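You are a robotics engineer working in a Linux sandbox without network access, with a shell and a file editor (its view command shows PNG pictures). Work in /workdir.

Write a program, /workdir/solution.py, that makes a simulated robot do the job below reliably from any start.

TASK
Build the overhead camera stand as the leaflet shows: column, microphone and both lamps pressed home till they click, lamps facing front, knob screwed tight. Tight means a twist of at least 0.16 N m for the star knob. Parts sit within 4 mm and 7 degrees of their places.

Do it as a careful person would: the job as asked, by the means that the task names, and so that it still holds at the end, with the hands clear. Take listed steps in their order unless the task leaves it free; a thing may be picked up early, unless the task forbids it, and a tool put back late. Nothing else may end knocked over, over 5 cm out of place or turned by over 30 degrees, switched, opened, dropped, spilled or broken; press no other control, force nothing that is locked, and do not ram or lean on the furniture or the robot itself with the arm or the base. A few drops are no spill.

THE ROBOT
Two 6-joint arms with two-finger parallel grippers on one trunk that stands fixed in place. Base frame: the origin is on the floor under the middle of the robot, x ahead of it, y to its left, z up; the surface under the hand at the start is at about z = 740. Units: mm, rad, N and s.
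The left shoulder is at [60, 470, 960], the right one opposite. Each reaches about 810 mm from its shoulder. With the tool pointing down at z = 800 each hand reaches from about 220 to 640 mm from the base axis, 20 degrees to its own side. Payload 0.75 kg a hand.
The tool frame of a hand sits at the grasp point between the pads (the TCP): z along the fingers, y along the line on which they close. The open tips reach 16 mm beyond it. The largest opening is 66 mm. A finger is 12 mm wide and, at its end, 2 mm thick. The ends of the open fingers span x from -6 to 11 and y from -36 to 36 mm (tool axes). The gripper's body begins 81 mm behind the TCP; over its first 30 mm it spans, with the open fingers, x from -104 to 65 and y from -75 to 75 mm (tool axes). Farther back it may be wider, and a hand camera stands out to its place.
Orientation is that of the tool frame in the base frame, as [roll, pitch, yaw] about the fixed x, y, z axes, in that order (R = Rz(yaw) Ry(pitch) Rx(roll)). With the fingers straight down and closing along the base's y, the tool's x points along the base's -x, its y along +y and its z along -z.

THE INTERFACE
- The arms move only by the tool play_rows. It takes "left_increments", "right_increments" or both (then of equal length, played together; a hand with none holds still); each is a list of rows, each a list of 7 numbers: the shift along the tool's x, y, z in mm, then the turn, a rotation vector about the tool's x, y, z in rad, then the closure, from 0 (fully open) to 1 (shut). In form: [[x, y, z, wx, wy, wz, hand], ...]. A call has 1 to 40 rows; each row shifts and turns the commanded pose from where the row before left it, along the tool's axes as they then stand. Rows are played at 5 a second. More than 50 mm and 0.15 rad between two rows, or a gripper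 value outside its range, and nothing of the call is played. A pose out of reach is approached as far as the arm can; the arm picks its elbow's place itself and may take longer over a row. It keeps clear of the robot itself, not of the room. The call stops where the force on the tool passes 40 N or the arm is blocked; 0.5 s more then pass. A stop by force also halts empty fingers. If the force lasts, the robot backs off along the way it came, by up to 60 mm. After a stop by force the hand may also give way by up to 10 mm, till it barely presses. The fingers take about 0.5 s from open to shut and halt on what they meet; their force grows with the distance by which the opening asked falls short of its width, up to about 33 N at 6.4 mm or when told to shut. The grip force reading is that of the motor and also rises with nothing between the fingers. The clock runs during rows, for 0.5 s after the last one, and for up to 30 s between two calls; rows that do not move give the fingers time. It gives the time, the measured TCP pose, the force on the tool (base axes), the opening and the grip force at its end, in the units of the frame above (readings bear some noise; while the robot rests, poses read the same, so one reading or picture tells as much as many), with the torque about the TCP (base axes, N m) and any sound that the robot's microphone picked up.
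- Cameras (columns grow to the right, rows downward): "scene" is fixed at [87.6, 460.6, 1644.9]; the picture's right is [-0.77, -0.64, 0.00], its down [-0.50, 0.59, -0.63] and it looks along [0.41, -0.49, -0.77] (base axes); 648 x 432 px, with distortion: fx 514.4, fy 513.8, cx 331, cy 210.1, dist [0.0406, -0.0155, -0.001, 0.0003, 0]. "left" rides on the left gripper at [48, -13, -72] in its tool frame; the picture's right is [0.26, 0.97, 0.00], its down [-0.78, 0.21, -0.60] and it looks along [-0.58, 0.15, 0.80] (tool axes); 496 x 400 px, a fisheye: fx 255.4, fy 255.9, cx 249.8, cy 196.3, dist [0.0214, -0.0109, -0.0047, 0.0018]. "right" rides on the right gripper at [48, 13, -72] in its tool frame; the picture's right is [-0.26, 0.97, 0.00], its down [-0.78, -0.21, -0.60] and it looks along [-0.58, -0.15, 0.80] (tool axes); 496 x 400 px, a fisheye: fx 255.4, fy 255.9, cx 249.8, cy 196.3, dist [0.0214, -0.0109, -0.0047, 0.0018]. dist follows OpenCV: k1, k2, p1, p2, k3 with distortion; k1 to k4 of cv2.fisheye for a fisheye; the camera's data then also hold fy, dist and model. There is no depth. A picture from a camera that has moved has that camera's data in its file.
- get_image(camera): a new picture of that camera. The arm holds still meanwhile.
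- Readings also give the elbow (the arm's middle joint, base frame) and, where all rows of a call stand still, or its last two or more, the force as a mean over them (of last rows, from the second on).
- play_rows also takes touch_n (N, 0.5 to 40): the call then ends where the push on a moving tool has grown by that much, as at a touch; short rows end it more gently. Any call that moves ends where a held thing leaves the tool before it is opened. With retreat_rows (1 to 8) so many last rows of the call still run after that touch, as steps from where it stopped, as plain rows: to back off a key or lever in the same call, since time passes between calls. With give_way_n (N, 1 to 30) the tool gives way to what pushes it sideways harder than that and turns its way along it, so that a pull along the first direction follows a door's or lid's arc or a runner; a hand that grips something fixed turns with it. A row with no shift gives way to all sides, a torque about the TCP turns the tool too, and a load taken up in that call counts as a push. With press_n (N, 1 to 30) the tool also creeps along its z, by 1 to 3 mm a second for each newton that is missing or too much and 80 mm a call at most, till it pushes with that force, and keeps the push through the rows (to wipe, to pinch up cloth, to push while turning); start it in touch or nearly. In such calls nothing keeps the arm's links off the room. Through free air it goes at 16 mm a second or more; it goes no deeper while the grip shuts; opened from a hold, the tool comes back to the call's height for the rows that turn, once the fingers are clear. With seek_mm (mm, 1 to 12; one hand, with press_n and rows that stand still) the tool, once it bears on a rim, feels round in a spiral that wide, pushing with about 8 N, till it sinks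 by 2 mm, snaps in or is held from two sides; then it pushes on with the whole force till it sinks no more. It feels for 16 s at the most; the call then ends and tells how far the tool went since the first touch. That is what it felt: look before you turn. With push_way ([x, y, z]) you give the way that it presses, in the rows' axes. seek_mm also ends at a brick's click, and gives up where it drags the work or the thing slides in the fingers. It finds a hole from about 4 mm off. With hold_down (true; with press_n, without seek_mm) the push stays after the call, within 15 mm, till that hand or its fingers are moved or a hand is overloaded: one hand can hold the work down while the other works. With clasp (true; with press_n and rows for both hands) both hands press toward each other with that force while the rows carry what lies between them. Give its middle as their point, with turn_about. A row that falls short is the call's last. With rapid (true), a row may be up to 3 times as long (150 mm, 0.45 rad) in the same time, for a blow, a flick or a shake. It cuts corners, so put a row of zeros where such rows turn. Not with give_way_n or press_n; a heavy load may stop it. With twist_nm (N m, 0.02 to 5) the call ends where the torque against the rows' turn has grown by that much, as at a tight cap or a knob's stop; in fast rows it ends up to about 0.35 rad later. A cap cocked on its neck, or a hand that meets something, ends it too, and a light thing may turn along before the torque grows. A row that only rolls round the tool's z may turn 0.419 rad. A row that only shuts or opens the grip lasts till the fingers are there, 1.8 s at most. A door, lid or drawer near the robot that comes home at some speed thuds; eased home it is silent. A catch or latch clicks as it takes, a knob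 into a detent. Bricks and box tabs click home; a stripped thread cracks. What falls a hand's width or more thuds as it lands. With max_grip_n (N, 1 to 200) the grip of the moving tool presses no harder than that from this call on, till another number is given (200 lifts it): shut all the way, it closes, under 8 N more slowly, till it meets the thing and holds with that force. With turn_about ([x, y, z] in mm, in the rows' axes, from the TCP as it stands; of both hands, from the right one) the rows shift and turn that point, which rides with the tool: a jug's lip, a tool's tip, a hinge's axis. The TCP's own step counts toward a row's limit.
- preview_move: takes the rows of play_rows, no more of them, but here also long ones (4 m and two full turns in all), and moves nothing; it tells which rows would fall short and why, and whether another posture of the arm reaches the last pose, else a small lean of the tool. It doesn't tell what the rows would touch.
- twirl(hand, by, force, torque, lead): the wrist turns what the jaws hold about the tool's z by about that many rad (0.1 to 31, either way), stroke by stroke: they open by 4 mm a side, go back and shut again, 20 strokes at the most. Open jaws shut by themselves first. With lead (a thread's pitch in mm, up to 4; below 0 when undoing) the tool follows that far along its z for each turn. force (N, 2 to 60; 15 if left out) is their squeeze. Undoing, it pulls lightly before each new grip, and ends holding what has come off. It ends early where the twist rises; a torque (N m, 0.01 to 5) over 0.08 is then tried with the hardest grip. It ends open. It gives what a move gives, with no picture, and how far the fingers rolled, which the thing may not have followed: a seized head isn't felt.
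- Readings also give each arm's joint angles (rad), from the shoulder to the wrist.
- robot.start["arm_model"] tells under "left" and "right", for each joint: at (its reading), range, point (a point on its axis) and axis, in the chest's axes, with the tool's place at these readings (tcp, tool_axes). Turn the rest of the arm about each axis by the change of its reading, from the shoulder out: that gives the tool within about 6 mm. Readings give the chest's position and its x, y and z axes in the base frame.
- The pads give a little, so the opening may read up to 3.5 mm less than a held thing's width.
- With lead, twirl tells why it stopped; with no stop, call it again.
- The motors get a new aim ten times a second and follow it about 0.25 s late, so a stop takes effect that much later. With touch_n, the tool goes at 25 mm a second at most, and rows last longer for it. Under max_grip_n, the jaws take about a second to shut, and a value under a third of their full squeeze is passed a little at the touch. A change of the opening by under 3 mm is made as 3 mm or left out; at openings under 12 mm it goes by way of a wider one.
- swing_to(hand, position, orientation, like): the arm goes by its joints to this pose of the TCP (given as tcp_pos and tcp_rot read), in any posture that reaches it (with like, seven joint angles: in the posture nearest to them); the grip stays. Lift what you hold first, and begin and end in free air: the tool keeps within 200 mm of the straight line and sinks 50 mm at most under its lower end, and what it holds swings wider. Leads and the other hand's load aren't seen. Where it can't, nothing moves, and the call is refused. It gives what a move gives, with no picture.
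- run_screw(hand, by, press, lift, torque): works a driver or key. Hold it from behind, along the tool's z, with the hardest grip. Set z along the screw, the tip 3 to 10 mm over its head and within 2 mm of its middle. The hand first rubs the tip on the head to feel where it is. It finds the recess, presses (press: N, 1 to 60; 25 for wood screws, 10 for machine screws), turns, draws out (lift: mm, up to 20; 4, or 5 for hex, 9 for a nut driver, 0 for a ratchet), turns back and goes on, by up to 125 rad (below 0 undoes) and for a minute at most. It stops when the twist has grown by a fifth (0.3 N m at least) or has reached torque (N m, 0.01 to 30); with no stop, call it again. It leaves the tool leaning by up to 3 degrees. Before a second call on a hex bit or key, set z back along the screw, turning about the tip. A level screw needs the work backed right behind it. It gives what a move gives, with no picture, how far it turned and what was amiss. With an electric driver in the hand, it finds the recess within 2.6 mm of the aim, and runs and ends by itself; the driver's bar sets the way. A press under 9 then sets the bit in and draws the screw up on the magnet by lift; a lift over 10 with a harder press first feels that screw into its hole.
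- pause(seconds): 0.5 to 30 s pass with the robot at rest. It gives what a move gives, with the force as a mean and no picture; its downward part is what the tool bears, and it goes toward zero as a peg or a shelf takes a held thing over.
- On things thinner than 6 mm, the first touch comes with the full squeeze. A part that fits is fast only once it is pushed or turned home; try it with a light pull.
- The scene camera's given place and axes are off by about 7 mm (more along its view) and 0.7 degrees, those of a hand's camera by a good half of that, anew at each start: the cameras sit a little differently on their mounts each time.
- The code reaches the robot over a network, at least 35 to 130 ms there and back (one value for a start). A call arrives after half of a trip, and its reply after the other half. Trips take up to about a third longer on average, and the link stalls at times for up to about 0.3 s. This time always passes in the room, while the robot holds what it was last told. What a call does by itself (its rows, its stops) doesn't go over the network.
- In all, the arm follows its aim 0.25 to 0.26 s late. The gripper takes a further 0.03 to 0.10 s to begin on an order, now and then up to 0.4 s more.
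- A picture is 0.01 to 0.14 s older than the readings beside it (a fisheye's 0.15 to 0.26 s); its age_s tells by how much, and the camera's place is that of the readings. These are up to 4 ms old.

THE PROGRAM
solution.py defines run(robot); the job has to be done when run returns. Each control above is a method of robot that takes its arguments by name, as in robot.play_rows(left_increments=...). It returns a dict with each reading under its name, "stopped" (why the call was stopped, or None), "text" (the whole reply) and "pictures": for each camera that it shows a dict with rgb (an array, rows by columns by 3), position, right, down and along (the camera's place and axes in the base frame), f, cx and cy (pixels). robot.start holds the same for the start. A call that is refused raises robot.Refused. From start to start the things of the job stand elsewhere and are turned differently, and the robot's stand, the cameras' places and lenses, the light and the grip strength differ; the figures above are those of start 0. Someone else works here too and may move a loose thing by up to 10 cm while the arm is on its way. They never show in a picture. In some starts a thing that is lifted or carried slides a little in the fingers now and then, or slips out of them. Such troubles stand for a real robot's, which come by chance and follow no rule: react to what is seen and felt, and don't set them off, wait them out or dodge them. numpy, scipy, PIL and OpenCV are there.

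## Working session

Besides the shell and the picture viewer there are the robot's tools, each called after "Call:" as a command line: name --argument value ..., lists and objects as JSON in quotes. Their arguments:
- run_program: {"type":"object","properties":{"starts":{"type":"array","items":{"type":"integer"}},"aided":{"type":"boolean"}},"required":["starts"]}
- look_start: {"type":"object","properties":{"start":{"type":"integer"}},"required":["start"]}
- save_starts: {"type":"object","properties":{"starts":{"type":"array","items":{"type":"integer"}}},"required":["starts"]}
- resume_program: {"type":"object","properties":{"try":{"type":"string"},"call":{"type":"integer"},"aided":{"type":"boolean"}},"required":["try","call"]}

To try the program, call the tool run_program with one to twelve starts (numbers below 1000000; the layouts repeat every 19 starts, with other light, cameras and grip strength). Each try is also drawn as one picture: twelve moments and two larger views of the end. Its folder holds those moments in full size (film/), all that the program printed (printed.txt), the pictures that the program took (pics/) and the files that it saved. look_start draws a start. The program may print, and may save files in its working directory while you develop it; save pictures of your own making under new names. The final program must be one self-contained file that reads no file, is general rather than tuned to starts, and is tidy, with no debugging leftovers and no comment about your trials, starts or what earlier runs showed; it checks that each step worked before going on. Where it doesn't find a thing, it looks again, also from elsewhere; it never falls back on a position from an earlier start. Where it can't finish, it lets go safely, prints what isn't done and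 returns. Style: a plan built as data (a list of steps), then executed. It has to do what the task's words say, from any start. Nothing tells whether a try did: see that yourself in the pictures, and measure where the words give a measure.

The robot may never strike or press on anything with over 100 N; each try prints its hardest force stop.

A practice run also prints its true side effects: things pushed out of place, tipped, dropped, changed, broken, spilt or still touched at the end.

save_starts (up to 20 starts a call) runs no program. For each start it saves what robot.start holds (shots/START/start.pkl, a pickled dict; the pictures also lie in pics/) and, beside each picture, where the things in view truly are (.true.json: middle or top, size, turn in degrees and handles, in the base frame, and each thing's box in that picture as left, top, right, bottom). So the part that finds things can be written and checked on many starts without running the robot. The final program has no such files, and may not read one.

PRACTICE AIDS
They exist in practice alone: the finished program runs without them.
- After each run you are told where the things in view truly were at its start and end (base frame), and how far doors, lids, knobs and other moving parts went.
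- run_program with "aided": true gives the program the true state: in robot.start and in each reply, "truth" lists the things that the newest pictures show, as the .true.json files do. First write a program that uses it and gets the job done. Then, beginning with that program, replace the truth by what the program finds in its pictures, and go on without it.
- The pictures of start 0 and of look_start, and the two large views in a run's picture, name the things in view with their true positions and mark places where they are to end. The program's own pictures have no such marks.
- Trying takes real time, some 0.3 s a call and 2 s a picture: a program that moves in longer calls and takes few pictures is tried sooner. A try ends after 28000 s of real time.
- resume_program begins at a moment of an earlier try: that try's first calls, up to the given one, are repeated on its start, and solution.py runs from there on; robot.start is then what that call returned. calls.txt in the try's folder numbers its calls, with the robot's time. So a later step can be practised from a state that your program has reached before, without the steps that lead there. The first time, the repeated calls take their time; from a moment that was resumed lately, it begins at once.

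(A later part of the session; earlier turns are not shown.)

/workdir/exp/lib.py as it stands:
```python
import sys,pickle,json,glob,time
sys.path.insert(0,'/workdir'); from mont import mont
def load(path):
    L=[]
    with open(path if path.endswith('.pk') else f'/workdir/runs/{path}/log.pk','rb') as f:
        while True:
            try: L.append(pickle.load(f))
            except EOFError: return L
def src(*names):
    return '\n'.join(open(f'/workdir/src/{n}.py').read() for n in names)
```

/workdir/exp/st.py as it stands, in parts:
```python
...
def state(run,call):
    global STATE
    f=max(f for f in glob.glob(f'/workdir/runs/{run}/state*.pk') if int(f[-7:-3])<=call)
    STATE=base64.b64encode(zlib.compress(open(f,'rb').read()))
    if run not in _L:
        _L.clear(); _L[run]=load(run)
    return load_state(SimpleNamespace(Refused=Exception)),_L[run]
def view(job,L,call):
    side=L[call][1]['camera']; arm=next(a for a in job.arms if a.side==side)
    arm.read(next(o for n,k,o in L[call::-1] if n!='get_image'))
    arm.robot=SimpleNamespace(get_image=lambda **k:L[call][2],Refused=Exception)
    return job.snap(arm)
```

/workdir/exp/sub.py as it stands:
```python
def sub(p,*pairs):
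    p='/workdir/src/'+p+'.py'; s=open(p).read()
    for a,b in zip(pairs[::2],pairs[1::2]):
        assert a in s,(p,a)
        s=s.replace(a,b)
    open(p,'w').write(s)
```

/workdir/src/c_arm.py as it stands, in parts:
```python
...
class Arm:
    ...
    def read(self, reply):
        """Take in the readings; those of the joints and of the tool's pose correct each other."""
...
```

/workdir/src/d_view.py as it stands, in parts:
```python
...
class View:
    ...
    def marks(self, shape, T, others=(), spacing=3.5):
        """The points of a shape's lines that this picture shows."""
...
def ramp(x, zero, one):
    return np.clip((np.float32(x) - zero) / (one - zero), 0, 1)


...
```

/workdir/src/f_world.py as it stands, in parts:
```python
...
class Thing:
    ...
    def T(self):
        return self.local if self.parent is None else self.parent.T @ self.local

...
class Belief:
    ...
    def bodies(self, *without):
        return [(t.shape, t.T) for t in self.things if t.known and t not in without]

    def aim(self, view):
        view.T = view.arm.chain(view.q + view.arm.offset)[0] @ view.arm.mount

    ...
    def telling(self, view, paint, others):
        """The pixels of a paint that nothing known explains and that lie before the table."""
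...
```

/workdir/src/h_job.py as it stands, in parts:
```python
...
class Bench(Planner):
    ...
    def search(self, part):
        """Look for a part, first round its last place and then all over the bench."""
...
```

```bash
cd /workdir; cat src/e_parts.py
```

```text
# ---------------------------------------------------------------- the kit
# Every part has z up from its foot and its front toward -y, as it sits in the finished stand.
TABLE, BOARD = 740.0, 18.0


def kit_shapes():
    kit = {name: Shape() for name in ('base', 'battery', 'column', 'short spacer', 'long spacer', 'lamp bar',
                                      'lamp', 'boom', 'knob', 'counterweight', 'microphone', 'camera')}
    kit['board'] = Shape(3.0)
    kit['board'].box(0, 0, 250, 250, 0, BOARD, 'wood', foot=0.5)
    s = kit['base']
    s.box(0, 0, 160, 140, 0, 16, 'dark', fillet=3.8, foot=0.5)
    s.box(0, 20, 39.8, 39.8, 16, 52, 'dark', hole=(20.7, 20.7, 18, 1.9))
    s.box(48.1, -45, 53.6, 31.7, 16, 36, 'dark', hole=(45.5, 23.6, 18, 1.8))
    kit['battery'].box(0, 0, 44, 22, 0, 75, 'teal', fillet=4)
    kit['column'].box(0, 0, 20, 20, 0, 146, 'metal')
    kit['column'].drum(0, 0, 3.6, 146, 160, 'metal', side=0.5, top=0.5, foot=0)
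    kit['short spacer'].box(0, 0, 29.8, 29.8, 0, 22, 'orange', hole=(20.9, 20.9, -1, 1.4))
    kit['long spacer'].box(0, 0, 29.7, 29.7, 0, 40, 'dark', hole=(20.9, 20.9, -1, 1.4))
    s = kit['lamp bar']
    s.box(0, 0, 194, 36, 0, 12, 'metal')
    s.box(0, 0, 30.7, 30.7, 12, 26, 'metal', hole=(20.9, 20.9, -1, 1.4))
    for x in (-78, 78):
        s.box(x, 0, 8.9, 8.9, 12, 19.7, 'metal', weight=0.6)
    kit['lamp'].box(0, 0, 35.8, 28, 0, 36.2, 'dark', fillet=2)
    kit['lamp'].patch((-15.3, -14, 5.3), (15.3, -14, 32.5), 'light')
    s = kit['boom']
    s.box(0, -3.1, 36, 166, 0, 12, 'metal')
    s.box(0, 0, 30.7, 30.7, 12, 26, 'metal', hole=(20.9, 20.9, -1, 1.4))
    s.drum(0, 60, 4.9, 12, 28.6, 'metal')
    s.drum(0, -55, 3.9, 12, 20, 'metal')
    s.box(0, -112.1, 69.8, 52, 0, 15.7, 'dark', hole=(61.7, 43.8, 4, 1.4))
    s.ring(12, -112.1, 4, 12.9, 1, -1)
    s = kit['knob']
    s.star(7, 18, 15.6, 0.2, 13.1, 27.1, 'red', fillet=2)
    s.drum(0, 0, 16.1, 0, 3.7, 'dark', top=0, foot=1.5, side=0)
    s.drum(0, 0, 8, 3.7, 13.1, 'dark', top=0, foot=0)
    kit['counterweight'].drum(0, 0, 17.9, 0, 24, 'yellow', bore=5.2)
    kit['microphone'].drum(0, 0, 7.7, 0, 26.3, 'dark', top=0)
    kit['microphone'].ball(34.3, 11.3, 'metal')
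    s = kit['camera']
    s.box(0, 0, 60, 42, 0, 28, 'white', fillet=3)
    s.patch((-26.2, -15.9, 28), (14.2, 15.9, 28), None)
    s.drum(12, 0, 11, -11, 0, 'dark', top=0)
    for y in (-11.5, 0, 11.5):
        s.drum(21.8, y, 3.3, 27, 28.1, 'red' if y > 0 else None, foot=0, side=0)
    return kit


SHAPES = kit_shapes()

# For each kind: how many times it looks the same in a full turn (0 if round), and the ways
# in which it can lie, each as a turn from upright about its own x or y.
UPRIGHT, ON_BACK, ON_FRONT, ON_SIDE, OTHER_SIDE, INVERTED = (EX, 0), (EX, -90), (EX, 90), (EY, 90), (EY, -90), (EY, 180)
HABITS = {
    'board': (4, [UPRIGHT]),
    'base': (1, [UPRIGHT]),
    'boom': (1, [UPRIGHT, INVERTED, ON_SIDE, OTHER_SIDE]),
    'lamp bar': (2, [UPRIGHT, INVERTED, ON_BACK]),
    'camera': (1, [UPRIGHT, (EY, -19), INVERTED, ON_BACK, ON_FRONT, ON_SIDE, OTHER_SIDE]),
    'battery': (2, [UPRIGHT, ON_BACK, ON_SIDE]),
    'knob': (0, [UPRIGHT, INVERTED, ON_BACK]),
    'counterweight': (0, [UPRIGHT, ON_BACK, (EX, 40)]),
    'short spacer': (4, [UPRIGHT, ON_BACK]),
    'column': (4, [UPRIGHT, ON_BACK]),
    'lamp': (1, [UPRIGHT, ON_BACK, ON_FRONT]),
    'long spacer': (4, [UPRIGHT, ON_BACK]),
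    'microphone': (0, [UPRIGHT, (EX, 85)]),
}

# The parts in the order in which they are looked for: kind, board, and the nest that the board has for it.
NESTS = {
    'boom': ('boom', 'right', (-80, 36, 26)),
    'lamp bar': ('lamp bar', 'left', (0, 5, 26)),
    'camera': ('camera', 'right', (60, -75, 18)),
    'column': ('column', 'left', (-70, 85, 4)),
    'left lamp': ('lamp', 'left', (-45, -75, 18)),
    'right lamp': ('lamp', 'left', (45, -75, 18)),
    'battery': ('battery', 'right', (70, 85, 4)),
    'knob': ('knob', 'right', (0, -5, 18)),
    'counterweight': ('counterweight', 'right', (0, 85, 18)),
    'short spacer': ('short spacer', 'left', (70, 85, 18)),
    'long spacer': ('long spacer', 'left', (0, 85, 18)),
    'microphone': ('microphone', 'right', (75, 5, 18)),
}

# Where a part is gripped, best first: the axes along which the fingers may close ('r' for any way across a
# round part), its width there, and the middle of the grip.
GRIPS = {
    'base': [('xy', 39.6, (0, 20, 36)), ('y', 31.7, (48, -45, 31))],
    'battery': [('y', 22, (0, 0, 56)), ('x', 44, (0, 0, 56))],
    'column': [('xy', 20, (0, 0, 100)), ('xy', 20, (0, 0, 125))],
    'short spacer': [('xy', 29.6, (0, 0, 12)), ('xy', 29.6, (0, 0, 15))],
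    'long spacer': [('xy', 29.6, (0, 0, 26)), ('xy', 29.6, (0, 0, 31))],
    'lamp bar': [('y', 36, (0, 0, 7)), ('x', 31, (0, 0, 22))],
    'boom': [('x', 36, (0, 0, 7)), ('y', 31, (0, 0, 22))],
    'lamp': [('x', 36, (0, 0, 22)), ('y', 28, (0, 0, 22))],
    'knob': [('r', 34.6, (0, 0, 20))],
    'counterweight': [('r', 35.8, (0, 0, 13)), ('r', 35.8, (0, 0, 16))],
    'microphone': [('r', 15.4, (0, 0, 12)), ('r', 22.4, (0, 0, 34.3))],
    'camera': [('y', 42, (0, 0, 23.5)), ('y', 42, (0, 0, 15))],
}
GROUND = ('board', 'base')
SIDED = ('lamp', 'camera')
REVERSIBLE = ('battery', 'short spacer', 'long spacer', 'counterweight')


def twins(kind):
    """The turns about its upright axis that leave a part looking the same."""
    fold = HABITS[kind][0] or 24
    return [flat(0, 0, 0, 360 * i / fold) for i in range(fold)]


def stances(kind):
    """The poses in which a part can lie on the plane z = 0, with its middle over the origin."""
    shape, poses = SHAPES[kind], []
    for axis, degrees in HABITS[kind][1]:
        T = pose(R=turn(axis, degrees))
        foot = carry(T, shape.skin)[:, 2].min() if degrees else 0.0
        poses.append(shifted(T, -carry(T, shape.bounds.mean(0)) * [1, 1, 0] - foot * EZ))
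    return poses


# ---------------------------------------------------------------- the gripper
PAD, TIP = np.array([3.0, 0, 9]), np.array([3.0, 0, 16])


@lru_cache(64)
def hand_points(opening, outward):
    """Points on the hand, in the tool's axes."""
    fingers = [(x, side * (opening / 2 + y), 16 - d) for d in (0, 4, 9, 15, 22, 30, 39, 49, 60, 71, 83, 95)
               for x in np.linspace(-2.5 - min(0.36 * d, 29.5), 8.5 + min(0.28 * d, 18.5), 3)
               for y in np.linspace(0, 2 + min(0.42 * d, 36), 3) for side in (-1, 1)]
    blocks = [((-32, -75, -100), (22, 75, -81), 9), ((-38, -35, -225), (30, 35, -100), 16),
              ((-104, -26, -140), (-35, 26, -93), 12), ((38, -13 * outward - 12, -92), (65, -13 * outward + 12, -66), 10)]
    return np.vstack([fingers, *[Solid('box', lo, hi).skin(pitch) for lo, hi, pitch in blocks]])


def finger_pieces(opening):
    """Corner points of the convex pieces that make up both fingers, in the tool's axes."""
    heel = [(-32.5, 8.5, -68.5), (-12.4, 35.4, -68.5)]
    wedge = [(x, y, 16) for x in (-1.8, 7.9) for y in (0.1, 1.6)] + [(18.5, 24.8, -37), (15.9, 4.8, -28.8)]
    bulge = [(16.6 + 10 * np.cos(a), y, -49.4 + 10 * np.sin(a)) for a in np.arange(12) * np.pi / 6 for y in (7.8, 26.4)]
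    carriage = list(product((-32, 20), (6, 45), (-66, -80)))
    return [(np.array(piece) + [0, opening / 2, 0]) * [1, side, 1]
            for piece in (wedge + heel, bulge + heel, bulge + carriage) for side in (-1, 1)]


def fingers_shape(opening, camera):
    """The outline of the fingers' pointed ends."""
    shape = Shape(1.5)
    for piece in finger_pieces(opening)[:2]:
        for a, b in rim(piece, camera):
            low, high = sorted((a, b), key=lambda p: p[2])
            if high[2] > 0:
                low = high + (low - high) * min(1.0, 42 / max(high[2] - low[2], 1))
                sight = unit(camera[:3, 3] - high)
                shape.line(low, high, sight, sight)
    return shape


def mask_fingers(view):
    tool = view.T @ inv(view.arm.mount)
    mask = np.zeros_like(view.free)
    share = np.linspace(0, 1, 8)[:, None]
    for piece in finger_pieces(view.opening):
        border = np.vstack([a + share * (b - a) for a, b in rim(piece, view.arm.mount)])
        cv2.fillPoly(mask, [np.rint(view.pixels(carry(tool, border))).astype(np.int32)], 1)
    view.free[cv2.dilate(mask, disc(9)) > 0] = 0
```

```bash
cd /workdir; cat src/h_job.py
```

```text
# ---------------------------------------------------------------- looking and handling
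SLIDES = spread(0.3, 0.3, 0.5, 0.5), np.r_[4, 1, 4, 0.04, 0.17, 0.04], np.r_[9, 1.5, 9, 0.1, 0.4, 0.1]
SHIFTS = spread(0.25, 0.05, 0.03, 0.15), spread(4, 0.3, 0.3, 3)


class Bench(Planner):
    """Both arms at work: looking, taking, setting down."""

    def __init__(self, robot):
        arms = [Arm(robot, side) for side in ('left', 'right')]
        self.boards = {arm.side: Thing(arm.side + ' board', 'board') for arm in arms}
        self.parts = {'base': Thing('base'), **{name: Thing(name, nest[0]) for name, nest in NESTS.items()}}
        super().__init__(arms, [*self.boards.values(), *self.parts.values()])
        self.base, self.busy = self.parts['base'], list(arms)

    def travel(self, arm, goal):
        """Go to a pose by a clear way, with the other arm out of the way."""
        for other in self.busy:
            if other is not arm:
                self.park(other)
        self.busy = [arm]
        self.go(arm, goal)

    def go(self, arm, goal):
        arm.resync()
        distance, angle = apart(goal, arm.T)
        if not (arm.glide(goal) if distance < 20 and angle < 8 else arm.follow(self.way(arm, goal), rest=3)):
            raise Trouble(f'the {arm.side} arm was stopped')
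        if apart(goal, arm.T)[0] > 35:
            arm.lose_aim()
            raise Trouble(f'the {arm.side} arm has not arrived')

    def park(self, arm):
        self.go(arm, pose((330, 500 * arm.outward, 1030), facing(0)))

    def snap(self, arm):
        view = arm.picture()
        mask_fingers(view)
        arm.cast = view.sort_colours(arm.cast)
        self.doubt(arm, np.full(6, 0.0012))
        return view

    def look(self, arm, *watched):
        """Take a picture and learn from all that is known in it. Its fits tell what was seen."""
        view = self.snap(arm)
        view.fits = {}
        near = [t for t in self.things if t.known and not isinstance(t.parent, Arm) and
                (t in watched or norm(t.middle - view.T[:3, 3]) < 260 + 1.2 * t.shape.size)]
        loose = sorted((t for t in near if t.root is not self.base), key=lambda t: -t.shape.size)
        for thing in loose:
            if thing not in watched:
                self.see(view, thing, least=0.45, share=0.55)
        self.track_stand(view, [t for t in near if t not in loose], watched)
        for thing in watched:
            if thing in loose:
                self.track(view, [thing], [partial(self.doubt, thing, sigma) for sigma in SHIFTS])
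        if arm.load:
            self.track(view, [arm.load], [partial(self.doubt, arm.load, sigma, arm.load.pivot) for sigma in SLIDES])
        return view

    def track(self, view, things, doubts):
        """Fit things, with more and more doubt of their poses until they fit well. Gives how well they do."""
        before, best = self.snapshot(), (-1.0, None, {})
        for doubt in doubts:
            doubt()
            fits = {t: fit for t in things for fit in [self.see(view, t)] if fit}
            counts = np.array([fit.count for fit in fits.values()])
            edges = counts @ [fit.edges * fit.good for fit in fits.values()] / max(counts.sum(), 1)
            if edges > best[0] + 0.06:
                best = edges, self.snapshot() if edges else before, fits
            self.restore(before)
            if not fits or edges > 0.72:
                break
        self.restore(best[1])
        self.aim(view)
        view.fits.update({t: fit for t, fit in best[2].items() if fit.good})
        return best[0]

    def track_stand(self, view, parts, watched):
        """Follow the stand by those of its parts that show best; a picture that belies it is marked."""
        def steady():
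            self.doubt(self.base, SHIFTS[0])
            for part in parts:
                if part.seated:
                    self.doubt(part, part.play / 10)

        def shaken(sigma):
            base = self.base.T
            self.put(self.base, flat(*base[:2, 3], TABLE, yaw_of(base)), sigma)
            for part in parts:
                if part.seated:
                    self.put(part, part.parent.T @ part.home, part.play, part.parent)
            self.doubt_waists(sigma[0])

        self.aim(view)
        counts = {t: view.marks(t.shape, t.T, view.in_line(t.shape, t.T, self.bodies(t))).weight.sum() for t in parts}
        shown = sorted((t for t in parts if counts[t] > 25), key=lambda t: -counts[t] * (1 + (t is self.base)))
        shown = [t for i, t in enumerate(shown) if i < 4 or t in watched]
        view.stand = self.track(view, shown, [steady, partial(shaken, SHIFTS[1])])
        plain = sum(counts[t] for t in shown) > 150
        if plain and view.stand < 0.4:
            view.stand = max(view.stand, self.track(view, shown, [partial(shaken, spread(12, 0.3, 0.3, 6))]))
        view.belied = plain and view.stand < 0.25

    def look_at(self, point, distance, *watched, arms=None, unlike=()):
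        arms = arms or [arm for arm in self.arms if not arm.load]
        arm, T = self.viewpoint(np.array(point, float), distance, arms, unlike)
        if arm is None:
            return []
        self.travel(arm, T)
        if not arm.load:
            arm.grip(WIDEST)
        return [self.look(arm, *watched)]

    def approach(self, arm, goal, *watched):
        """Go to a pose that depends on the stand's, and make sure that the stand is where it is thought to be."""
        views = []
        for tries in range(4):
            self.travel(arm, goal())
            self.widen(arm)
            view = self.look(arm, *watched)
            if view.stand > 0.55 or views and views[-1].stand > 0.55 and not view.belied:
                return
            views += self.look_at(self.base.middle + 50 * EZ, 260, arms=[arm], unlike=[v.T for v in views])
            if not views or views[-1].stand < 0.4:
                self.search(self.base)
        raise Trouble('the stand is not where it is looked for')

    def gauge_fingers(self, arm):
        """Learn how the camera sits on the hand, from the outline of the fingers."""
        for _ in range(3):
            view = arm.picture()
            shape, cover = fingers_shape(arm.width, arm.mount), self.cover(view, arm)
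            fit = max((view.align(shape, arm.T, cover, seed=seed) for seed in range(5)), key=lambda f: f.edges)
            if fit.edges > 0.9:
                break
            self.go(arm, nudged(arm.T, np.r_[15, 0, 0, 0, 0, 0.25]))
        self.learn(view, arm, fit)

    def find_board(self, arm):
        board = self.boards[arm.side]
        for x, y in ((450, 270), (420, 380), (440, 160), (560, 300), (330, 280)):
            spot = np.array([x, y * arm.outward, TABLE])
            self.travel(arm, self.viewpoint(spot, 350, [arm])[1])
            if arm.cast is None:
                self.gauge_fingers(arm)
            view = self.snap(arm)
            before = self.snapshot()
            if self.find(board, [view.silhouette()], spot[:2], 200):
                board.local = board.local @ flat(0, 0, 0, 90 * round((-90 - yaw_of(board.T)) / 90))
                self.doubt(arm, np.full(6, 0.006))
                self.doubt(board, spread(3, 0, 0, 1))
                fit = self.see(view, board)
                if fit and fit.good and fit.edges > 0.7 and fit.share > 0.6:
                    return view
                self.restore(before)
        raise Trouble(f'the {board.name} is not to be seen')

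    def survey(self):
        """Find the boards, the base and the parts."""
        views = []
        for arm in self.arms[::-1]:
            views.append(self.find_board(arm))
            board = self.boards[arm.side]
            if arm.side == 'right':
                self.corner, self.leaflet = board.T[:2, 3] - [219, 375], board.T[:2, 3] + [135, 320]
            for x, y in ((110, 130), (-120, 130), (-20, -170)):
                views += self.look_at(board.T[:3, 3] + [x, y * arm.outward, 0], 330, arms=[arm])
            if not self.base.known:
                self.find(self.base, views[-4:], (500, 0), 250)
        for name, (_, side, nest) in NESTS.items():
            board, part = self.boards[side], self.parts[name]
            part.place = carry(board.T, nest)
            self.choose(part, views, [board.T @ pose(nest)], 0.4, board, spread(1.5, 0.7, 0.7, 2))
        for name, (_, side, _) in NESTS.items():
            if not self.parts[name].known:
                self.find(self.parts[name], views, self.boards[side].T[:2, 3], 215)
        for part in self.parts.values():
            if not part.known:
                self.search(part)
        behind = [carry(t.T, t.shape.skin)[:, 0].max() + 10 for t in self.things if t.T[1, 3] < 0]
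        self.leaflet[0] = max([self.leaflet[0], *behind])

    def search(self, part):
        """Look for a part, first round its last place and then all over the bench."""
        place = np.maximum((part.middle if part.known else part.place)[:2], self.corner + 30)
        spots = sorted(product((320, 460, 600), range(-520, 521, 173)), key=lambda spot: norm(spot - place))
        part.home, views, mistakes = None, [], []
        for spot in [place, place, *spots]:
            views += self.look_at([*spot, TABLE + BOARD], 300, unlike=[view.T for view in views[-1:]])
            for _ in range(3 if len(views) > 1 else 0):
                before = self.snapshot()
                if not self.find(part, views[-4:], spot, 160, mistakes):
                    break
                mistakes.append(part.middle)
                if self.verify(part):
                    return
                self.restore(before)
        raise Trouble(f'the {part.name} is not to be found')

    def verify(self, part):
        """Whether closer looks bear out a find. They also tell better how the part lies."""
        views, place = [], part.middle
        for _ in range(2):
            views += self.look_at(place, 160 + part.shape.size / 2, unlike=[view.T for view in views])
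        fits = [self.fit(view, part) for view in views] if self.find(part, views, place[:2], 25) else []
        return any(fit and fit.edges > 0.56 and fit.share > 0.35 for fit in fits)

    def find_front(self, part):
        """Look at a part from one side after another until its front is known."""
        views = []
        for _ in range(5):
            if part.kind in SIDED and not part.told:
                views += self.look_at(part.middle, 190, part, unlike=[view.T for view in views])

    def take(self, part, plan):
        """Grip a part as a plan says, made anew after each look at it. Gives the move that was chosen."""
        if any(arm.load for arm in self.arms):
            raise Trouble('a hand is not free')
        seen = False
        for _ in range(8):
            if not part.known:
                self.search(part)
            self.find_front(part)
            move = plan()
            if move is None:
                self.search(part)
                raise Trouble(f'the {part.name} cannot be gripped')
            arm, T = move.arm, move.lying @ move.hold.tool
            distance, angle = apart(backed(T, STAND_OFF), arm.T)
            if seen and distance < 14 and angle < 12:
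                if self.close_on(part, move):
                    return move
                seen = False
            else:
                self.travel(arm, backed(T, STAND_OFF))
                arm.grip(WIDEST)
                seen = part in self.look(arm, part).fits
            if not seen:
                self.search(part)
        raise Trouble(f'the {part.name} could not be taken')

    def close_on(self, part, move):
        arm, hold = move.arm, move.hold
        part.local = part.local @ inv(part.T) @ move.lying
        arm.grip(move.opening)
        arm.settle(backed(part.T @ hold.tool, 22), 3.0)
        if part not in self.look(arm, part).fits or apart(part.T @ hold.tool, arm.T)[1] > 15:
            arm.shift(backed(arm.T, 25))
            return False
        arm.settle(part.T @ hold.tool, 2.2, PAD, step=7)
        local = inv(arm.T) @ part.T
        arm.grip(0.0)
        if not -5 < arm.width - hold.width < 3:
            arm.grip(move.opening)
            arm.shift(backed(arm.T, STAND_OFF))
            return False
        if part is not self.base:
            centre, across = carry(local, hold.centre), local[:3, :3] @ hold.tool[:3, 1]
            if hold.round:
                across = unit(EY - local[1, 2] * local[:3, 2])
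            R = rot(np.cross(across, EY)) @ local[:3, :3]
            part.origin, part.pivot = part.T, hold.centre
            part.parent, part.local = arm, pose(centre * [1, 0, 1] - R @ hold.centre, R)
            self.forget(part, np.full(6, 1e-3))
            self.doubt(part, np.r_[1.2, 0.6, 1.2, np.radians([1, 2.5, 1])], part.pivot)
            arm.load, part.home = part, None
        return True

    def let_go(self, arm):
        """Open the fingers, draw back, and open them wide if there is room."""
        part, width = arm.load, arm.width
        arm.bear(0)
        if part:
            self.put(part, part.T, spread(1.5, 2, 1.5, 3))
            arm.load, part.pivot = None, np.zeros(3)
        arm.grip(min(width + 11, WIDEST))
        arm.shift(backed(arm.T, 32))
        self.widen(arm)

    def widen(self, arm):
        for opening in (WIDEST, 50.0, 30.0):
            if not arm.load and opening > arm.opening and self.room(arm, opening, [arm.T], self.bodies()) > 5:
                arm.grip(opening)

    def set_down(self, arm, rest):
        part = arm.load
        self.travel(arm, raised(rest, 20) @ inv(part.local))
        self.look(arm, part)
        arm.glide(raised(rest, -2) @ inv(part.local), step=5, free=False)
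        self.let_go(arm)
        self.look(arm, part)

    def recover(self):
        """After trouble, get both hands empty and into free air."""
        for arm in self.arms:
            part = arm.load
            if part and arm.empty:
                part.place, part.parent, part.local, part.pivot, arm.load = part.middle, None, None, np.zeros(3), None
            elif part and self.clearance(carry(part.T, part.shape.skin), self.bodies(part)) < 0:
                self.let_go(arm)
            elif part:
                self.set_down(arm, self.plan_rest(arm))
            if not arm.load and self.room(arm, arm.width, [arm.T], self.bodies()) < 12:
                self.let_go(arm)
```

```bash
cd /workdir; cat src/i_job.py
```

```text
# ---------------------------------------------------------------- the job
class Seat:
    """A part's place on its carrier. Heights count from there: at `over` the part is clear of the carrier, at
    `entry` it meets the rim of the fit, at `rest` it bears before it is pressed or screwed, and from `fall`
    it may be let slide where the hand can't follow. Its play is in mm, degrees of tilt and degrees of turn."""

    def __init__(self, carrier, place, over, entry, rest=0.0, fall=0, play=(0.5, 1.0, 2.0)):
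        self.carrier, self.place = carrier, np.array(place, float)
        self.over, self.entry, self.rest, self.falls = over, entry, rest, range(0, fall + 1, 6)
        self.inside = max(entry - 4.5, (entry + rest) / 2)
        self.play = spread(play[0], 0.7, *play[1:])

    def on(self, carrier, height=0.0, aside=(0, 0)):
        return carrier.T @ pose(self.place + (*aside, height))

    def miss(self, carrier, part):
        return carry(inv(self.on(carrier)), part.T[:3, 3])


def skew(carrier, part):
    """By how many degrees a part is turned from the way in which it belongs on its carrier."""
    if not HABITS[part.kind][0]:
        return tilt_of(inv(carrier.T) @ part.T)
    return min(apart(carrier.T @ twin, part.T)[1] for twin in twins(part.kind))


SEATS = {
    'battery': Seat('base', (48.1, -45, 18), 18, 18, play=(0.6, 1.0, 1.5)),
    'column': Seat('base', (0, 20, 18), 34, 34, 1.0, play=(0.2, 0.3, 0.4)),
    'short spacer': Seat('column', (0, 0, 34), 126, 112, fall=42),
    'lamp bar': Seat('column', (0, 0, 56), 104, 90, fall=24, play=(0.5, 1.8, 2.2)),
    'left lamp': Seat('lamp bar', (-78, 0, 12), 8, 8, 1.5),
    'right lamp': Seat('lamp bar', (78, 0, 12), 8, 8, 1.5),
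    'long spacer': Seat('column', (0, 0, 82), 78, 64, fall=12),
    'boom': Seat('column', (0, 0, 122), 38, 24, play=(0.5, 1.8, 2.2)),
    'knob': Seat('column', (0, 0, 148), 12, 12, 7.6, play=(0.5, 0.7, 20)),
    'counterweight': Seat('boom', (0, 60, 12), 18, 18),
    'microphone': Seat('boom', (0, -55, 12), 8, 8, 1.5),
    'camera': Seat('boom', (0, -112, 4), 23, 12, play=(0.7, 1.0, 1.5)),
}

# For each kind that clicks home: the height at which the fingertips press it, and their opening.
PRESSES = {'column': (146, 12.0), 'lamp': (36, 0.0), 'microphone': (45, 6.0)}
# The forces of a press, call by call. A call ends at 40 N, so a stiff fit needs its last push all at once.
GRADUAL = (0, 0, 0, 4, 8, 12), (15, 18, 21), (24, 27, 29), (32, 35, 38, 41)
ABRUPT = (0, 0, 0, 4, 8, 12), (16, 20), (48,)
ASIDES = (0, 0), (0, 0), (2.5, 0), (-2.5, 0), (0, 2.5), (0, -2.5), (3, 3), (-3, -3), (3, -3), (-3, 3)
ASTRAY, TIGHT, STROKE = 8.0, 0.25, 2.1

PLAN = [
    ('find', 'base'),
    ('site', 'base'),
    ('fit', 'battery'),
    ('fit', 'column'),
    ('press', 'column'),
    ('fit', 'short spacer'),
    ('fit', 'lamp bar'),
    ('fit', 'left lamp'),
    ('press', 'left lamp'),
    ('fit', 'right lamp'),
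    ('press', 'right lamp'),
    ('fit', 'long spacer'),
    ('fit', 'boom'),
    ('fit', 'knob'),
    ('tighten', 'knob'),
    ('fit', 'counterweight'),
    ('fit', 'microphone'),
    ('press', 'microphone'),
    ('fit', 'camera'),
]


class Job(Bench):

    def execute(self, plan):
        """Do the steps in their order, each with a few tries. Gives those that are left undone."""
        for done, (action, name) in enumerate(plan):
            for _ in range(5):
                if self.attempt(getattr(self, 'do_' + action), self.parts[name]):
                    break
                self.attempt(self.recover)
            else:
                return plan[done:]
        return []

    def attempt(self, action, *arguments):
        try:
            action(*arguments)
        except Exception as trouble:
            print('Trouble:', trouble)
            return False
        return True

    def do_find(self, _):
        self.survey()

    def stand_cost(self, poses):
        """How badly the base would stand at some poses: the knob needs an upright hand, and the parts need room."""
        def placed(points):
            return np.asarray(points) @ poses[:, :3, :3].transpose(0, 2, 1) + poses[:, None, :3, 3]

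        socket, skin = placed([SEATS['column'].place])[:, 0, :2], self.base.shape.skin
        near, far = np.sort([np.linalg.norm(socket - arm.shoulder[:2], axis=1) for arm in self.arms], axis=0)
        rim = placed(skin[(skin[:, 2] == 16) & (np.abs(skin[:, :2]) > [79, 69]).any(1)])
        room = np.min([shape.distance(carry(inv(T), rim.reshape(-1, 3))).reshape(len(poses), -1).min(1)
                       for shape, T in self.bodies(self.base)], axis=0)
        edge = rim[..., 0].min(1) - self.corner[0]
        faults = np.array([(near - 532) / 12, (far - 590) / 45, (28 - room) / 12, (22 - edge) / 8])
        return (np.maximum(faults, 0) ** 2).sum(0) + 50 * (room < 4)

    def better_site(self):
        """The nudge that would bring the base to a better place, or None."""
        here = self.base.T
        askew = np.radians(wrap(-90 - yaw_of(here)))
        ways = np.array(list(product(range(24, -241, -12), range(-120, 121, 12), [0], [0], [0], (0, askew / 2, askew))))
        costs = self.stand_cost(np.array([nudged(here, way) for way in ways]))
        costs += np.linalg.norm(ways * [1, 2.5, 0, 0, 0, 150], axis=1) / 250
        now = self.stand_cost(here[None])[0]
        for i in np.argsort(costs):
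            if costs[i] > now - 0.6:
                return None
            if self.stand_cost(np.array([nudged(here, ways[i] * n / 8) for n in range(1, 8)])).max() < now + 25:
                return ways[i]

    def plan_drag(self):
        base, way, options = self.base, self.better_site(), []
        for arm, hold in product(self.arms, holds('base', base.T) if way is not None else []):
            T = base.T @ hold.tool
            weak = 4 * (abs(T[:3, 1] @ unit(way[:3])) < 0.7) + 3 * (hold.cost > 0.3)
            sideways = unit(way[:3]) @ unit(np.cross(EZ, T[:3, 3] - arm.shoulder))
            goal = nudged(base.T, way / max(1, norm(way[:3]) / (40 if weak else 80), abs(way[5]) / 0.25))
            cost = strain(arm, T, backed(T, STAND_OFF), goal @ hold.tool)
            if np.isfinite(cost):
                extra, opening = self.rate_pick(arm, base, base.T, hold, self.bodies())
                cost += extra + weak + 4 * sideways ** 2 + 0.1 * np.abs(arm.solve(T) - arm.joints).sum()
                options.append(SimpleNamespace(cost=cost, arm=arm, lying=base.T, hold=hold, opening=opening, seat=goal))
        return min((o for o in options if np.isfinite(o.cost)), key=lambda o: o.cost, default=None)

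    def do_site(self, base):
        """Draw the base to where both arms can work on it."""
        for _ in range(6):
            if self.better_site() is None:
                return
            move = self.take(base, self.plan_drag)
            arm = move.arm
            local = inv(arm.T) @ base.T
            goal = move.seat @ inv(local)
            push = arm.give(12 * unit(gap(goal, arm.T)[:3]))
            for _ in range(3):
                if not arm.glide(goal, free=False, push=push) or apart(goal, arm.T)[0] < 5:
                    break
                push = push + 0.6 * (arm.solve(goal) - arm.joints)
            moved = arm.T @ local
            self.put(base, flat(*moved[:2, 3], TABLE, yaw_of(moved)), spread(5, 0.3, 0.1, 4))
            self.let_go(arm)
            if base not in self.look(arm, base).fits:
                self.search(base)

    def do_fit(self, part):
        """Take a part, if need be by way of a rest on the table, and put it in its seat."""
        seat = SEATS[part.name]
        carrier = self.parts[seat.carrier]

        def threaded():
            miss = seat.miss(carrier, part)
            return norm(miss[:2]) < 6 and -5 < miss[2] < seat.over + 5 and skew(carrier, part) < 15

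        def plan():
            seats = [seat.on(carrier) @ twin for twin in twins(part.kind)]
            if threaded():
                seats = [min(seats, key=lambda T: apart(T, part.T)[1])]
            move = self.plan_move(part, part.T, seats, seat.over + 12, seat.falls)
            return move or self.plan_detour(part, seats, seat.over + 12, seat.falls)

        for arm in self.arms:
            arm.heard = ''
        for _ in range(4):
            if part.seated:
                return
            move = self.take(part, plan)
            arm = move.arm
            if not threaded():
                arm.glide(raised(arm.T, LIFT), step=8, free=False)
            self.look(arm, part)
            if apart(move.seat, seat.on(carrier))[0] > 30:
                self.set_down(arm, move.seat)
                continue
            twin = min(twins(part.kind), key=lambda twin: apart(carrier.T @ twin, move.seat)[1])
            Fitting(self, arm, seat, twin).run(threaded())
            top = max(seat.miss(carrier, part)[2], seat.rest) + 4
            self.let_go(arm)
            self.confirm(part, arm, np.arange(seat.rest, top, 5))
        raise Trouble(f'the {part.name} could not be fitted')

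    def confirm(self, part, arm, heights):
        """See that a part is in its seat, at the first of some heights; if not, see where it is."""
        seat = SEATS[part.name]
        carrier = self.parts[seat.carrier]
        loose = np.maximum(seat.play, spread(1.2, 2.2, 1.2, 2))
        self.put(part, seat.on(carrier, heights[0]), loose, carrier)
        part.home, views = None, [self.look(arm, carrier)]
        for _ in range(3):
            guesses = [seat.on(carrier, height) for height in heights]
            if self.choose(part, views, guesses, 0.28, carrier, loose):
                miss = seat.miss(carrier, part)
                if norm(miss[:2]) < 4 and abs(miss[2] - heights[0]) < 4.5 and skew(carrier, part) < 7:
                    part.home, part.play = pose(seat.place + heights[0] * EZ), seat.play
                    if part.kind not in ('lamp bar', 'boom'):
                        self.put(part, carrier.T @ part.home, part.play, carrier)
                    return
                if len(views) > 1:
                    raise Trouble(f'the {part.name} is not down in its seat')
            views += self.look_at(part.middle, 190, carrier, unlike=[view.T for view in views])
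        self.search(part)
        raise Trouble(f'the {part.name} has left its seat')

    def reach_over(self, part, point, height, leans, opening):
        """Bring a point of a hand above a part, look, and give the arm and the tool's pose in the part's axes."""
        for choice in leans:
            turns = [facing(heading, lean) for heading in range(-180, 180, 10) for lean in choice]
            poses = np.array([pose(carry(part.T, height * EZ) - R @ point, R) for R in turns])
            arm, T = self.best_pose(poses, opening, self.arms, self.bodies(part), 28)
            if arm:
                break
        else:
            raise Trouble(f'the {part.name} is out of reach')
        hold = inv(part.T) @ T
        self.approach(arm, lambda: raised(part.T @ hold, 28), part)
        arm.grip(opening)
        return arm, hold

    def clicked(self):
        return any(sound in arm.heard for arm in self.arms for sound in ('snap', 'click'))

    def do_press(self, part):
        """Push a part home with the fingertips until it clicks."""
        if not part.seated:
            self.do_fit(part)
        top, opening = PRESSES[part.kind]
        for pushes in (GRADUAL, ABRUPT, ABRUPT):
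            if self.clicked():
                return
            arm, hold = self.reach_over(part, TIP, top, [range(0, 41, 5)], opening)
            arm.settle(raised(part.T @ hold, 6), 1.5, TIP, step=6)
            touch = arm.solve(part.T @ hold)
            give = arm.give(-EZ)
            for forces in pushes:
                if not arm.follow([touch + give * force for force in forces], free=False) or self.clicked():
                    break
            arm.bear(0)
            arm.shift(raised(arm.T, 28))
            self.widen(arm)
            self.confirm(part, arm, [0.0])
        if not self.clicked():
            print(f'The {part.name} is down in its seat, but no click was heard.')

    def do_tighten(self, knob):
        """Spin the knob down with a light grip, then twist it tight with a hard one."""
        if not knob.seated:
            self.do_fit(knob)
        seat, bound = SEATS['knob'], False
        for _ in range(8):
            arm, hold = self.reach_over(knob, PAD * EZ, 20, np.arange(0, 16, 3)[:, None], 46.0)
            arm.settle(knob.T @ hold, 1.5, step=6)
            if bound:
                tight = bound = self.twist(arm) and self.twist(arm, 0.3)
            else:
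                tight, bound = False, self.spin(arm)
            arm.shift(raised(arm.T, 28))
            self.widen(arm)
            knob.home, knob.play = pose(seat.place + 2 * EZ), spread(0.5, 3, 0.5, 20)
            self.put(knob, knob.parent.T @ knob.home, knob.play, knob.parent)
            if knob not in self.look(arm, knob, self.parts['boom']).fits:
                self.confirm(knob, arm, [4.0])
            if tight and seat.miss(knob.parent, knob)[2] < 3.5:
                return self.confirm(knob, arm, [0.0])
        raise Trouble('the knob does not come tight')

    def spin(self, arm):
        """Turn the knob by some strokes, the first under a push to start its thread. Tells whether it binds."""
        opening, bound = arm.opening, False
        arm.bear(0)
        for stroke in range(5):
            arm.roll(-STROKE, 0.4)
            arm.grip(0.0, max_grip_n=10.0)
            held = not arm.empty
            if held and not stroke:
                arm.bear(3.0)
            bound = held and not arm.roll(STROKE, 0.3, twist_nm=0.1)
            if not stroke:
                arm.bear(0)
            arm.grip(opening, max_grip_n=200.0)
            if bound or not held:
                break
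        return bound

    def twist(self, arm, within=1.4):
        """Tells whether the knob comes tight within some angle of a slow turn."""
        opening = arm.opening
        arm.bear(0)
        arm.roll(-0.7, 0.4)
        arm.grip(0.0)
        stopped = not arm.empty and not arm.roll(0.7, 0.04, twist_nm=TIGHT) and 'torque' in arm.stopped
        tight = stopped and arm.q[5] + 0.7 < within
        arm.grip(opening)
        return tight

    def clear_off(self):
        for arm in self.arms:
            self.attempt(self.park, arm)


class Fitting:
    """The way of one held part into its seat."""

    def __init__(self, bench, arm, seat, twin):
        self.bench, self.arm, self.seat, self.twin = bench, arm, seat, twin
        self.part, self.carrier = arm.load, bench.parts[seat.carrier]

    def tool(self, height, aside=(0, 0)):
        return self.seat.on(self.carrier, height, aside) @ self.twin @ inv(self.part.local)

    @property
    def miss(self):
        return self.seat.miss(self.carrier, self.part)

    def look(self):
        return self.bench.look(self.arm, self.part, self.carrier)

    def run(self, threaded):
        arm, height = self.arm, self.seat.over + 12
        for _ in range(2):
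            if not threaded:
                self.bench.approach(arm, partial(self.tool, height), self.part, self.carrier)
            if self.work_in():
                return
            arm.shift(raised(arm.T, height - self.miss[2]))
            threaded = False
        raise Trouble(f'the {self.part.name} would not go in')

    def work_in(self):
        """Tells whether the part has gone in. Where it sticks at the rim, it is tried anew a little aside."""
        seat, stuck = self.seat, True
        for tries, aside in enumerate(ASIDES):
            fresh = stuck and self.miss[2] > seat.inside
            if fresh:
                if self.miss[2] < seat.entry + 3 and not self.rise():
                    return True
                self.line_up(aside)
                self.arm.glide(self.tool(seat.entry + 3, aside), self.tool(max(seat.entry - 8, seat.rest - 3), aside),
                               step=3, free=False)
            depth = self.depth()
            stuck = self.sink(depth, fresh and self.miss[2] > seat.inside - 1) or not fresh
            if self.look().belied or norm(self.miss[:2]) > ASTRAY:
                return self.bench.clicked()
            if self.miss[2] < seat.inside and (self.miss[2] < depth + 5 or tries > 1):
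                return True
        return False

    def rise(self):
        """Lift the part off the rim. Tells whether it comes, as it doesn't once a thread has it."""
        height = self.miss[2]
        self.arm.glide(raised(self.arm.T, 7), step=4, free=False)
        return self.seat.rest < 5 or self.miss[2] > height + 2.5

    def line_up(self, aside):
        for _ in range(3):
            self.arm.glide(self.tool(self.seat.entry + 5, aside), step=6)
            self.look()
            if norm(self.miss[:2] - aside) < 2.5 and apart(self.tool(0), self.arm.T)[1] < 2:
                break

    def depth(self):
        """The height down to which the hand can take the part."""
        bench, seat = self.bench, self.seat
        return seat.rest + bench.rate_release(self.arm, self.tool(0), self.arm.width, seat.falls,
                                              bench.bodies(self.part))[1]

    def sink(self, depth, stuck):
        """Lower the part along the line that it has found, and stir where it sticks. Tells whether it is stuck."""
        arm, seat, stirs = self.arm, self.seat, 0
        for _ in range(12):
            height = self.miss[2]
            if height < min(depth + 2.5, seat.inside - 1):
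                stuck = False
                break
            if stirs == 2 or norm(self.miss[:2]) > ASTRAY:
                break
            if stuck:
                arm.stir(self.part.local[:3, 3], 1.6 + 0.5 * stirs, 5.0)
                stuck = self.miss[2] > height - 2.5
                stirs = stirs + 1 if stuck else 0
            else:
                goal = max(height - (10 if height > seat.entry - 12 else 30), depth - 2)
                arm.glide(self.tool(goal, self.miss[:2]), step=6, free=False)
                stuck = self.miss[2] > goal + 5
        arm.bear(0)
        return stuck


def run(robot):
    job = Job(robot)
    undone = job.execute(PLAN)
    job.clear_off()
    print('Not done: ' + ', '.join(f'{action} the {name}' for action, name in undone) if undone else 'All is done.')
```

```bash
cd /workdir; grep -n "def core" -A22 src/b_shape.py; grep -n "def patch" -A14 src/b_shape.py; cat exp/st.py; nproc
```

```text
167:    def core(self, count=40):
168-        """Points spread through the material, each with its paint."""
169-        solids = [s for s in self.solids if s.paint and s.half.min() > 3]
170-        shares = np.array([np.prod(np.sort(s.half)[1:]) for s in solids])
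171-        rng, out = np.random.default_rng(0), []
172-        for s, share in zip(solids, shares / shares.sum()):
173-            points = s.mid + np.clip(rng.uniform(-1.3, 1.3, (400, 3)), -1, 1) * np.maximum(s.half - 2, 1)
174-            out += [(p, s.paint) for p in points[s.distance(points) < -0.9][:round(count * share)]]
175-        return out
176-
177-    def outline(self, eye):
178-        """The lines that face the eye, in the shape's own axes: a row for each point, with its place,
179-        its direction, the place of the unrounded edge, a weight and the line's number."""
180-        L = self.packed
181-        P, D, n1, n2, r = L[:, 0:3], L[:, 3:6], L[:, 6:9], L[:, 9:12], L[:, 12:13]
182-        axis = P - r * (n1 + n2)
183-        sight = unit(eye - axis)
184-        a, b = (sight * n1).sum(1), (sight * n2).sum(1)
185-        graze = unit(np.cross(D, sight))
186-        graze *= np.sign((graze * (n1 + n2)).sum(1, keepdims=True))
187-        crease = np.minimum(a, b) > 0.05
188-        seen = axis + r * np.where(crease[:, None], unit(n1 + n2), graze)
189-        weight = L[:, 13] * (np.maximum(a, b) > 0.08) * np.where(crease & (r[:, 0] > 0.9), 0.4, 1.0)
137:    def patch(self, lo, hi, paint):
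138-        """A flat rectangle of another colour on a face."""
139-        lo, hi = np.array(lo, float), np.array(hi, float)
140-        a, b = np.eye(3)[hi > lo] * (hi - lo)
141-        normal = (hi == lo) * np.sign(lo)
142-        corners = [lo, lo + a, hi, lo + b]
143-        for i in range(4):
144-            self.line(corners[i - 1], corners[i], normal, normal)
145-        self.solids.append(Solid('box', lo - 0.1 * (hi == lo), hi + 0.1 * (hi == lo), paint))
146-
147-    @cached_property
148-    def bounds(self):
149-        return np.array([np.min([s.lo for s in self.solids], axis=0), np.max([s.hi for s in self.solids], axis=0)])
150-
151-    @cached_property
"""current sources + a run's saved state: job,L=state(run,call); v=view(job,L,call)"""
import sys; sys.path.insert(0,'/workdir/exp')
from lib import *
exec(src('a_geom','b_shape','c_arm','d_view','e_parts','f_world','g_plan','h_job','i_job'))
np.set_printoptions(precision=1,suppress=True,linewidth=200)
_c=open('/workdir/src/x_dev.py').read(); exec(_c[_c.index('def six'):_c.index('def hook')]); exec(_c[_c.index('def load_state'):_c.index('TRUE =')])
import base64,zlib
_L={}
def state(run,call):
    global STATE
    f=max(f for f in glob.glob(f'/workdir/runs/{run}/state*.pk') if int(f[-7:-3])<=call)
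    STATE=base64.b64encode(zlib.compress(open(f,'rb').read()))
    if run not in _L:
        _L.clear(); _L[run]=load(run)
    return load_state(SimpleNamespace(Refused=Exception)),_L[run]
def view(job,L,call):
    side=L[call][1]['camera']; arm=next(a for a in job.arms if a.side==side)
    arm.read(next(o for n,k,o in L[call::-1] if n!='get_image'))
    arm.robot=SimpleNamespace(get_image=lambda **k:L[call][2],Refused=Exception)
    return job.snap(arm)
2
```

```bash
cd /workdir/exp; cat > /tmp/e.py <<'E'
from sub import sub
sub('d_view',
"""        plain = np.clip(np.dstack([400 * a, 400 * b, 200 * light])[::3, ::3] + 128, 0, 255).astype(np.uint8)
        odd = cv2.absdiff(plain, cv2.medianBlur(plain, 31)).max(2)
""","",
"""                      light=ramp(light, -0.75, -0.4),
                      odd=cv2.resize(ramp(odd, 8, 24), (self.width, self.height)))
""","""                      light=ramp(light, -0.75, -0.4))
        tones = np.clip(np.dstack([400 * a, 400 * b, 200 * light]) + 128, 0, 255)
        odd = unlike_table(tones[::3, ::3], (paints['white'] * self.free)[::3, ::3] > 0.8, paints['wood'][::3, ::3])
        paints['odd'] = cv2.resize(odd, (self.width, self.height))
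""",
"""def disc(size):""",
'''def unlike_table(tones, pale, wood):
    """How much each pixel stands out from the table's top round it; on a board, all do."""
    pale = cv2.erode(np.float32(pale), disc(3))[..., None] + np.float32(1e-4)
    table = cv2.blur(tones * pale, (31, 31)) / cv2.blur(pale, (31, 31))[..., None]
    table = cv2.medianBlur(np.uint8(np.where(pale > 0.5, tones, table)), 31)
    boards = cv2.erode(cv2.morphologyEx(cv2.medianBlur(wood, 3), cv2.MORPH_CLOSE, disc(21)), disc(3))
    return np.maximum(ramp(np.abs(tones - table).max(2), 8, 24), boards)


def disc(size):''')
E
PYTHONPATH=$PYTHONPATH:. python3 /tmp/e.py; cat > /tmp/o.py <<'E'
from st import *
import re
ims=[]
for s in sys.argv[1:]:
    run=f'016_start{s}'; T=open(f'/workdir/runs/{run}/notes.txt').read()
    c=int(re.search(r'\[(\d+) \d+s\] == new base',T)[1]); job,L=state(run,int(re.search(r'\[(\d+) \d+s\] == do_fit battery',T)[1])); job.corner=job.boards['right'].T[:2,3]-[219,375]
    V=[view(job,L,i) for i in range(6,c+1) if L[i][0]=='get_image']
    p=job.parts['camera']
    W=sorted(V,key=lambda v:-(lambda m:m.weight.sum()*m.share)(v.marks(p.shape,p.T,job.bodies(p))))[:2]
    for v in W:
        job.aim(v)
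        t=job.telling(v,'white',job.bodies(p))
        ims.append(np.vstack([v.rgb[...,::-1],np.dstack([t]*3)]))
cv2.imwrite('/workdir/tmp/o.jpg',np.hstack(ims))
E
PYTHONPATH=$PYTHONPATH:. python3 /tmp/o.py 3 6
```

```text
(no output)
```

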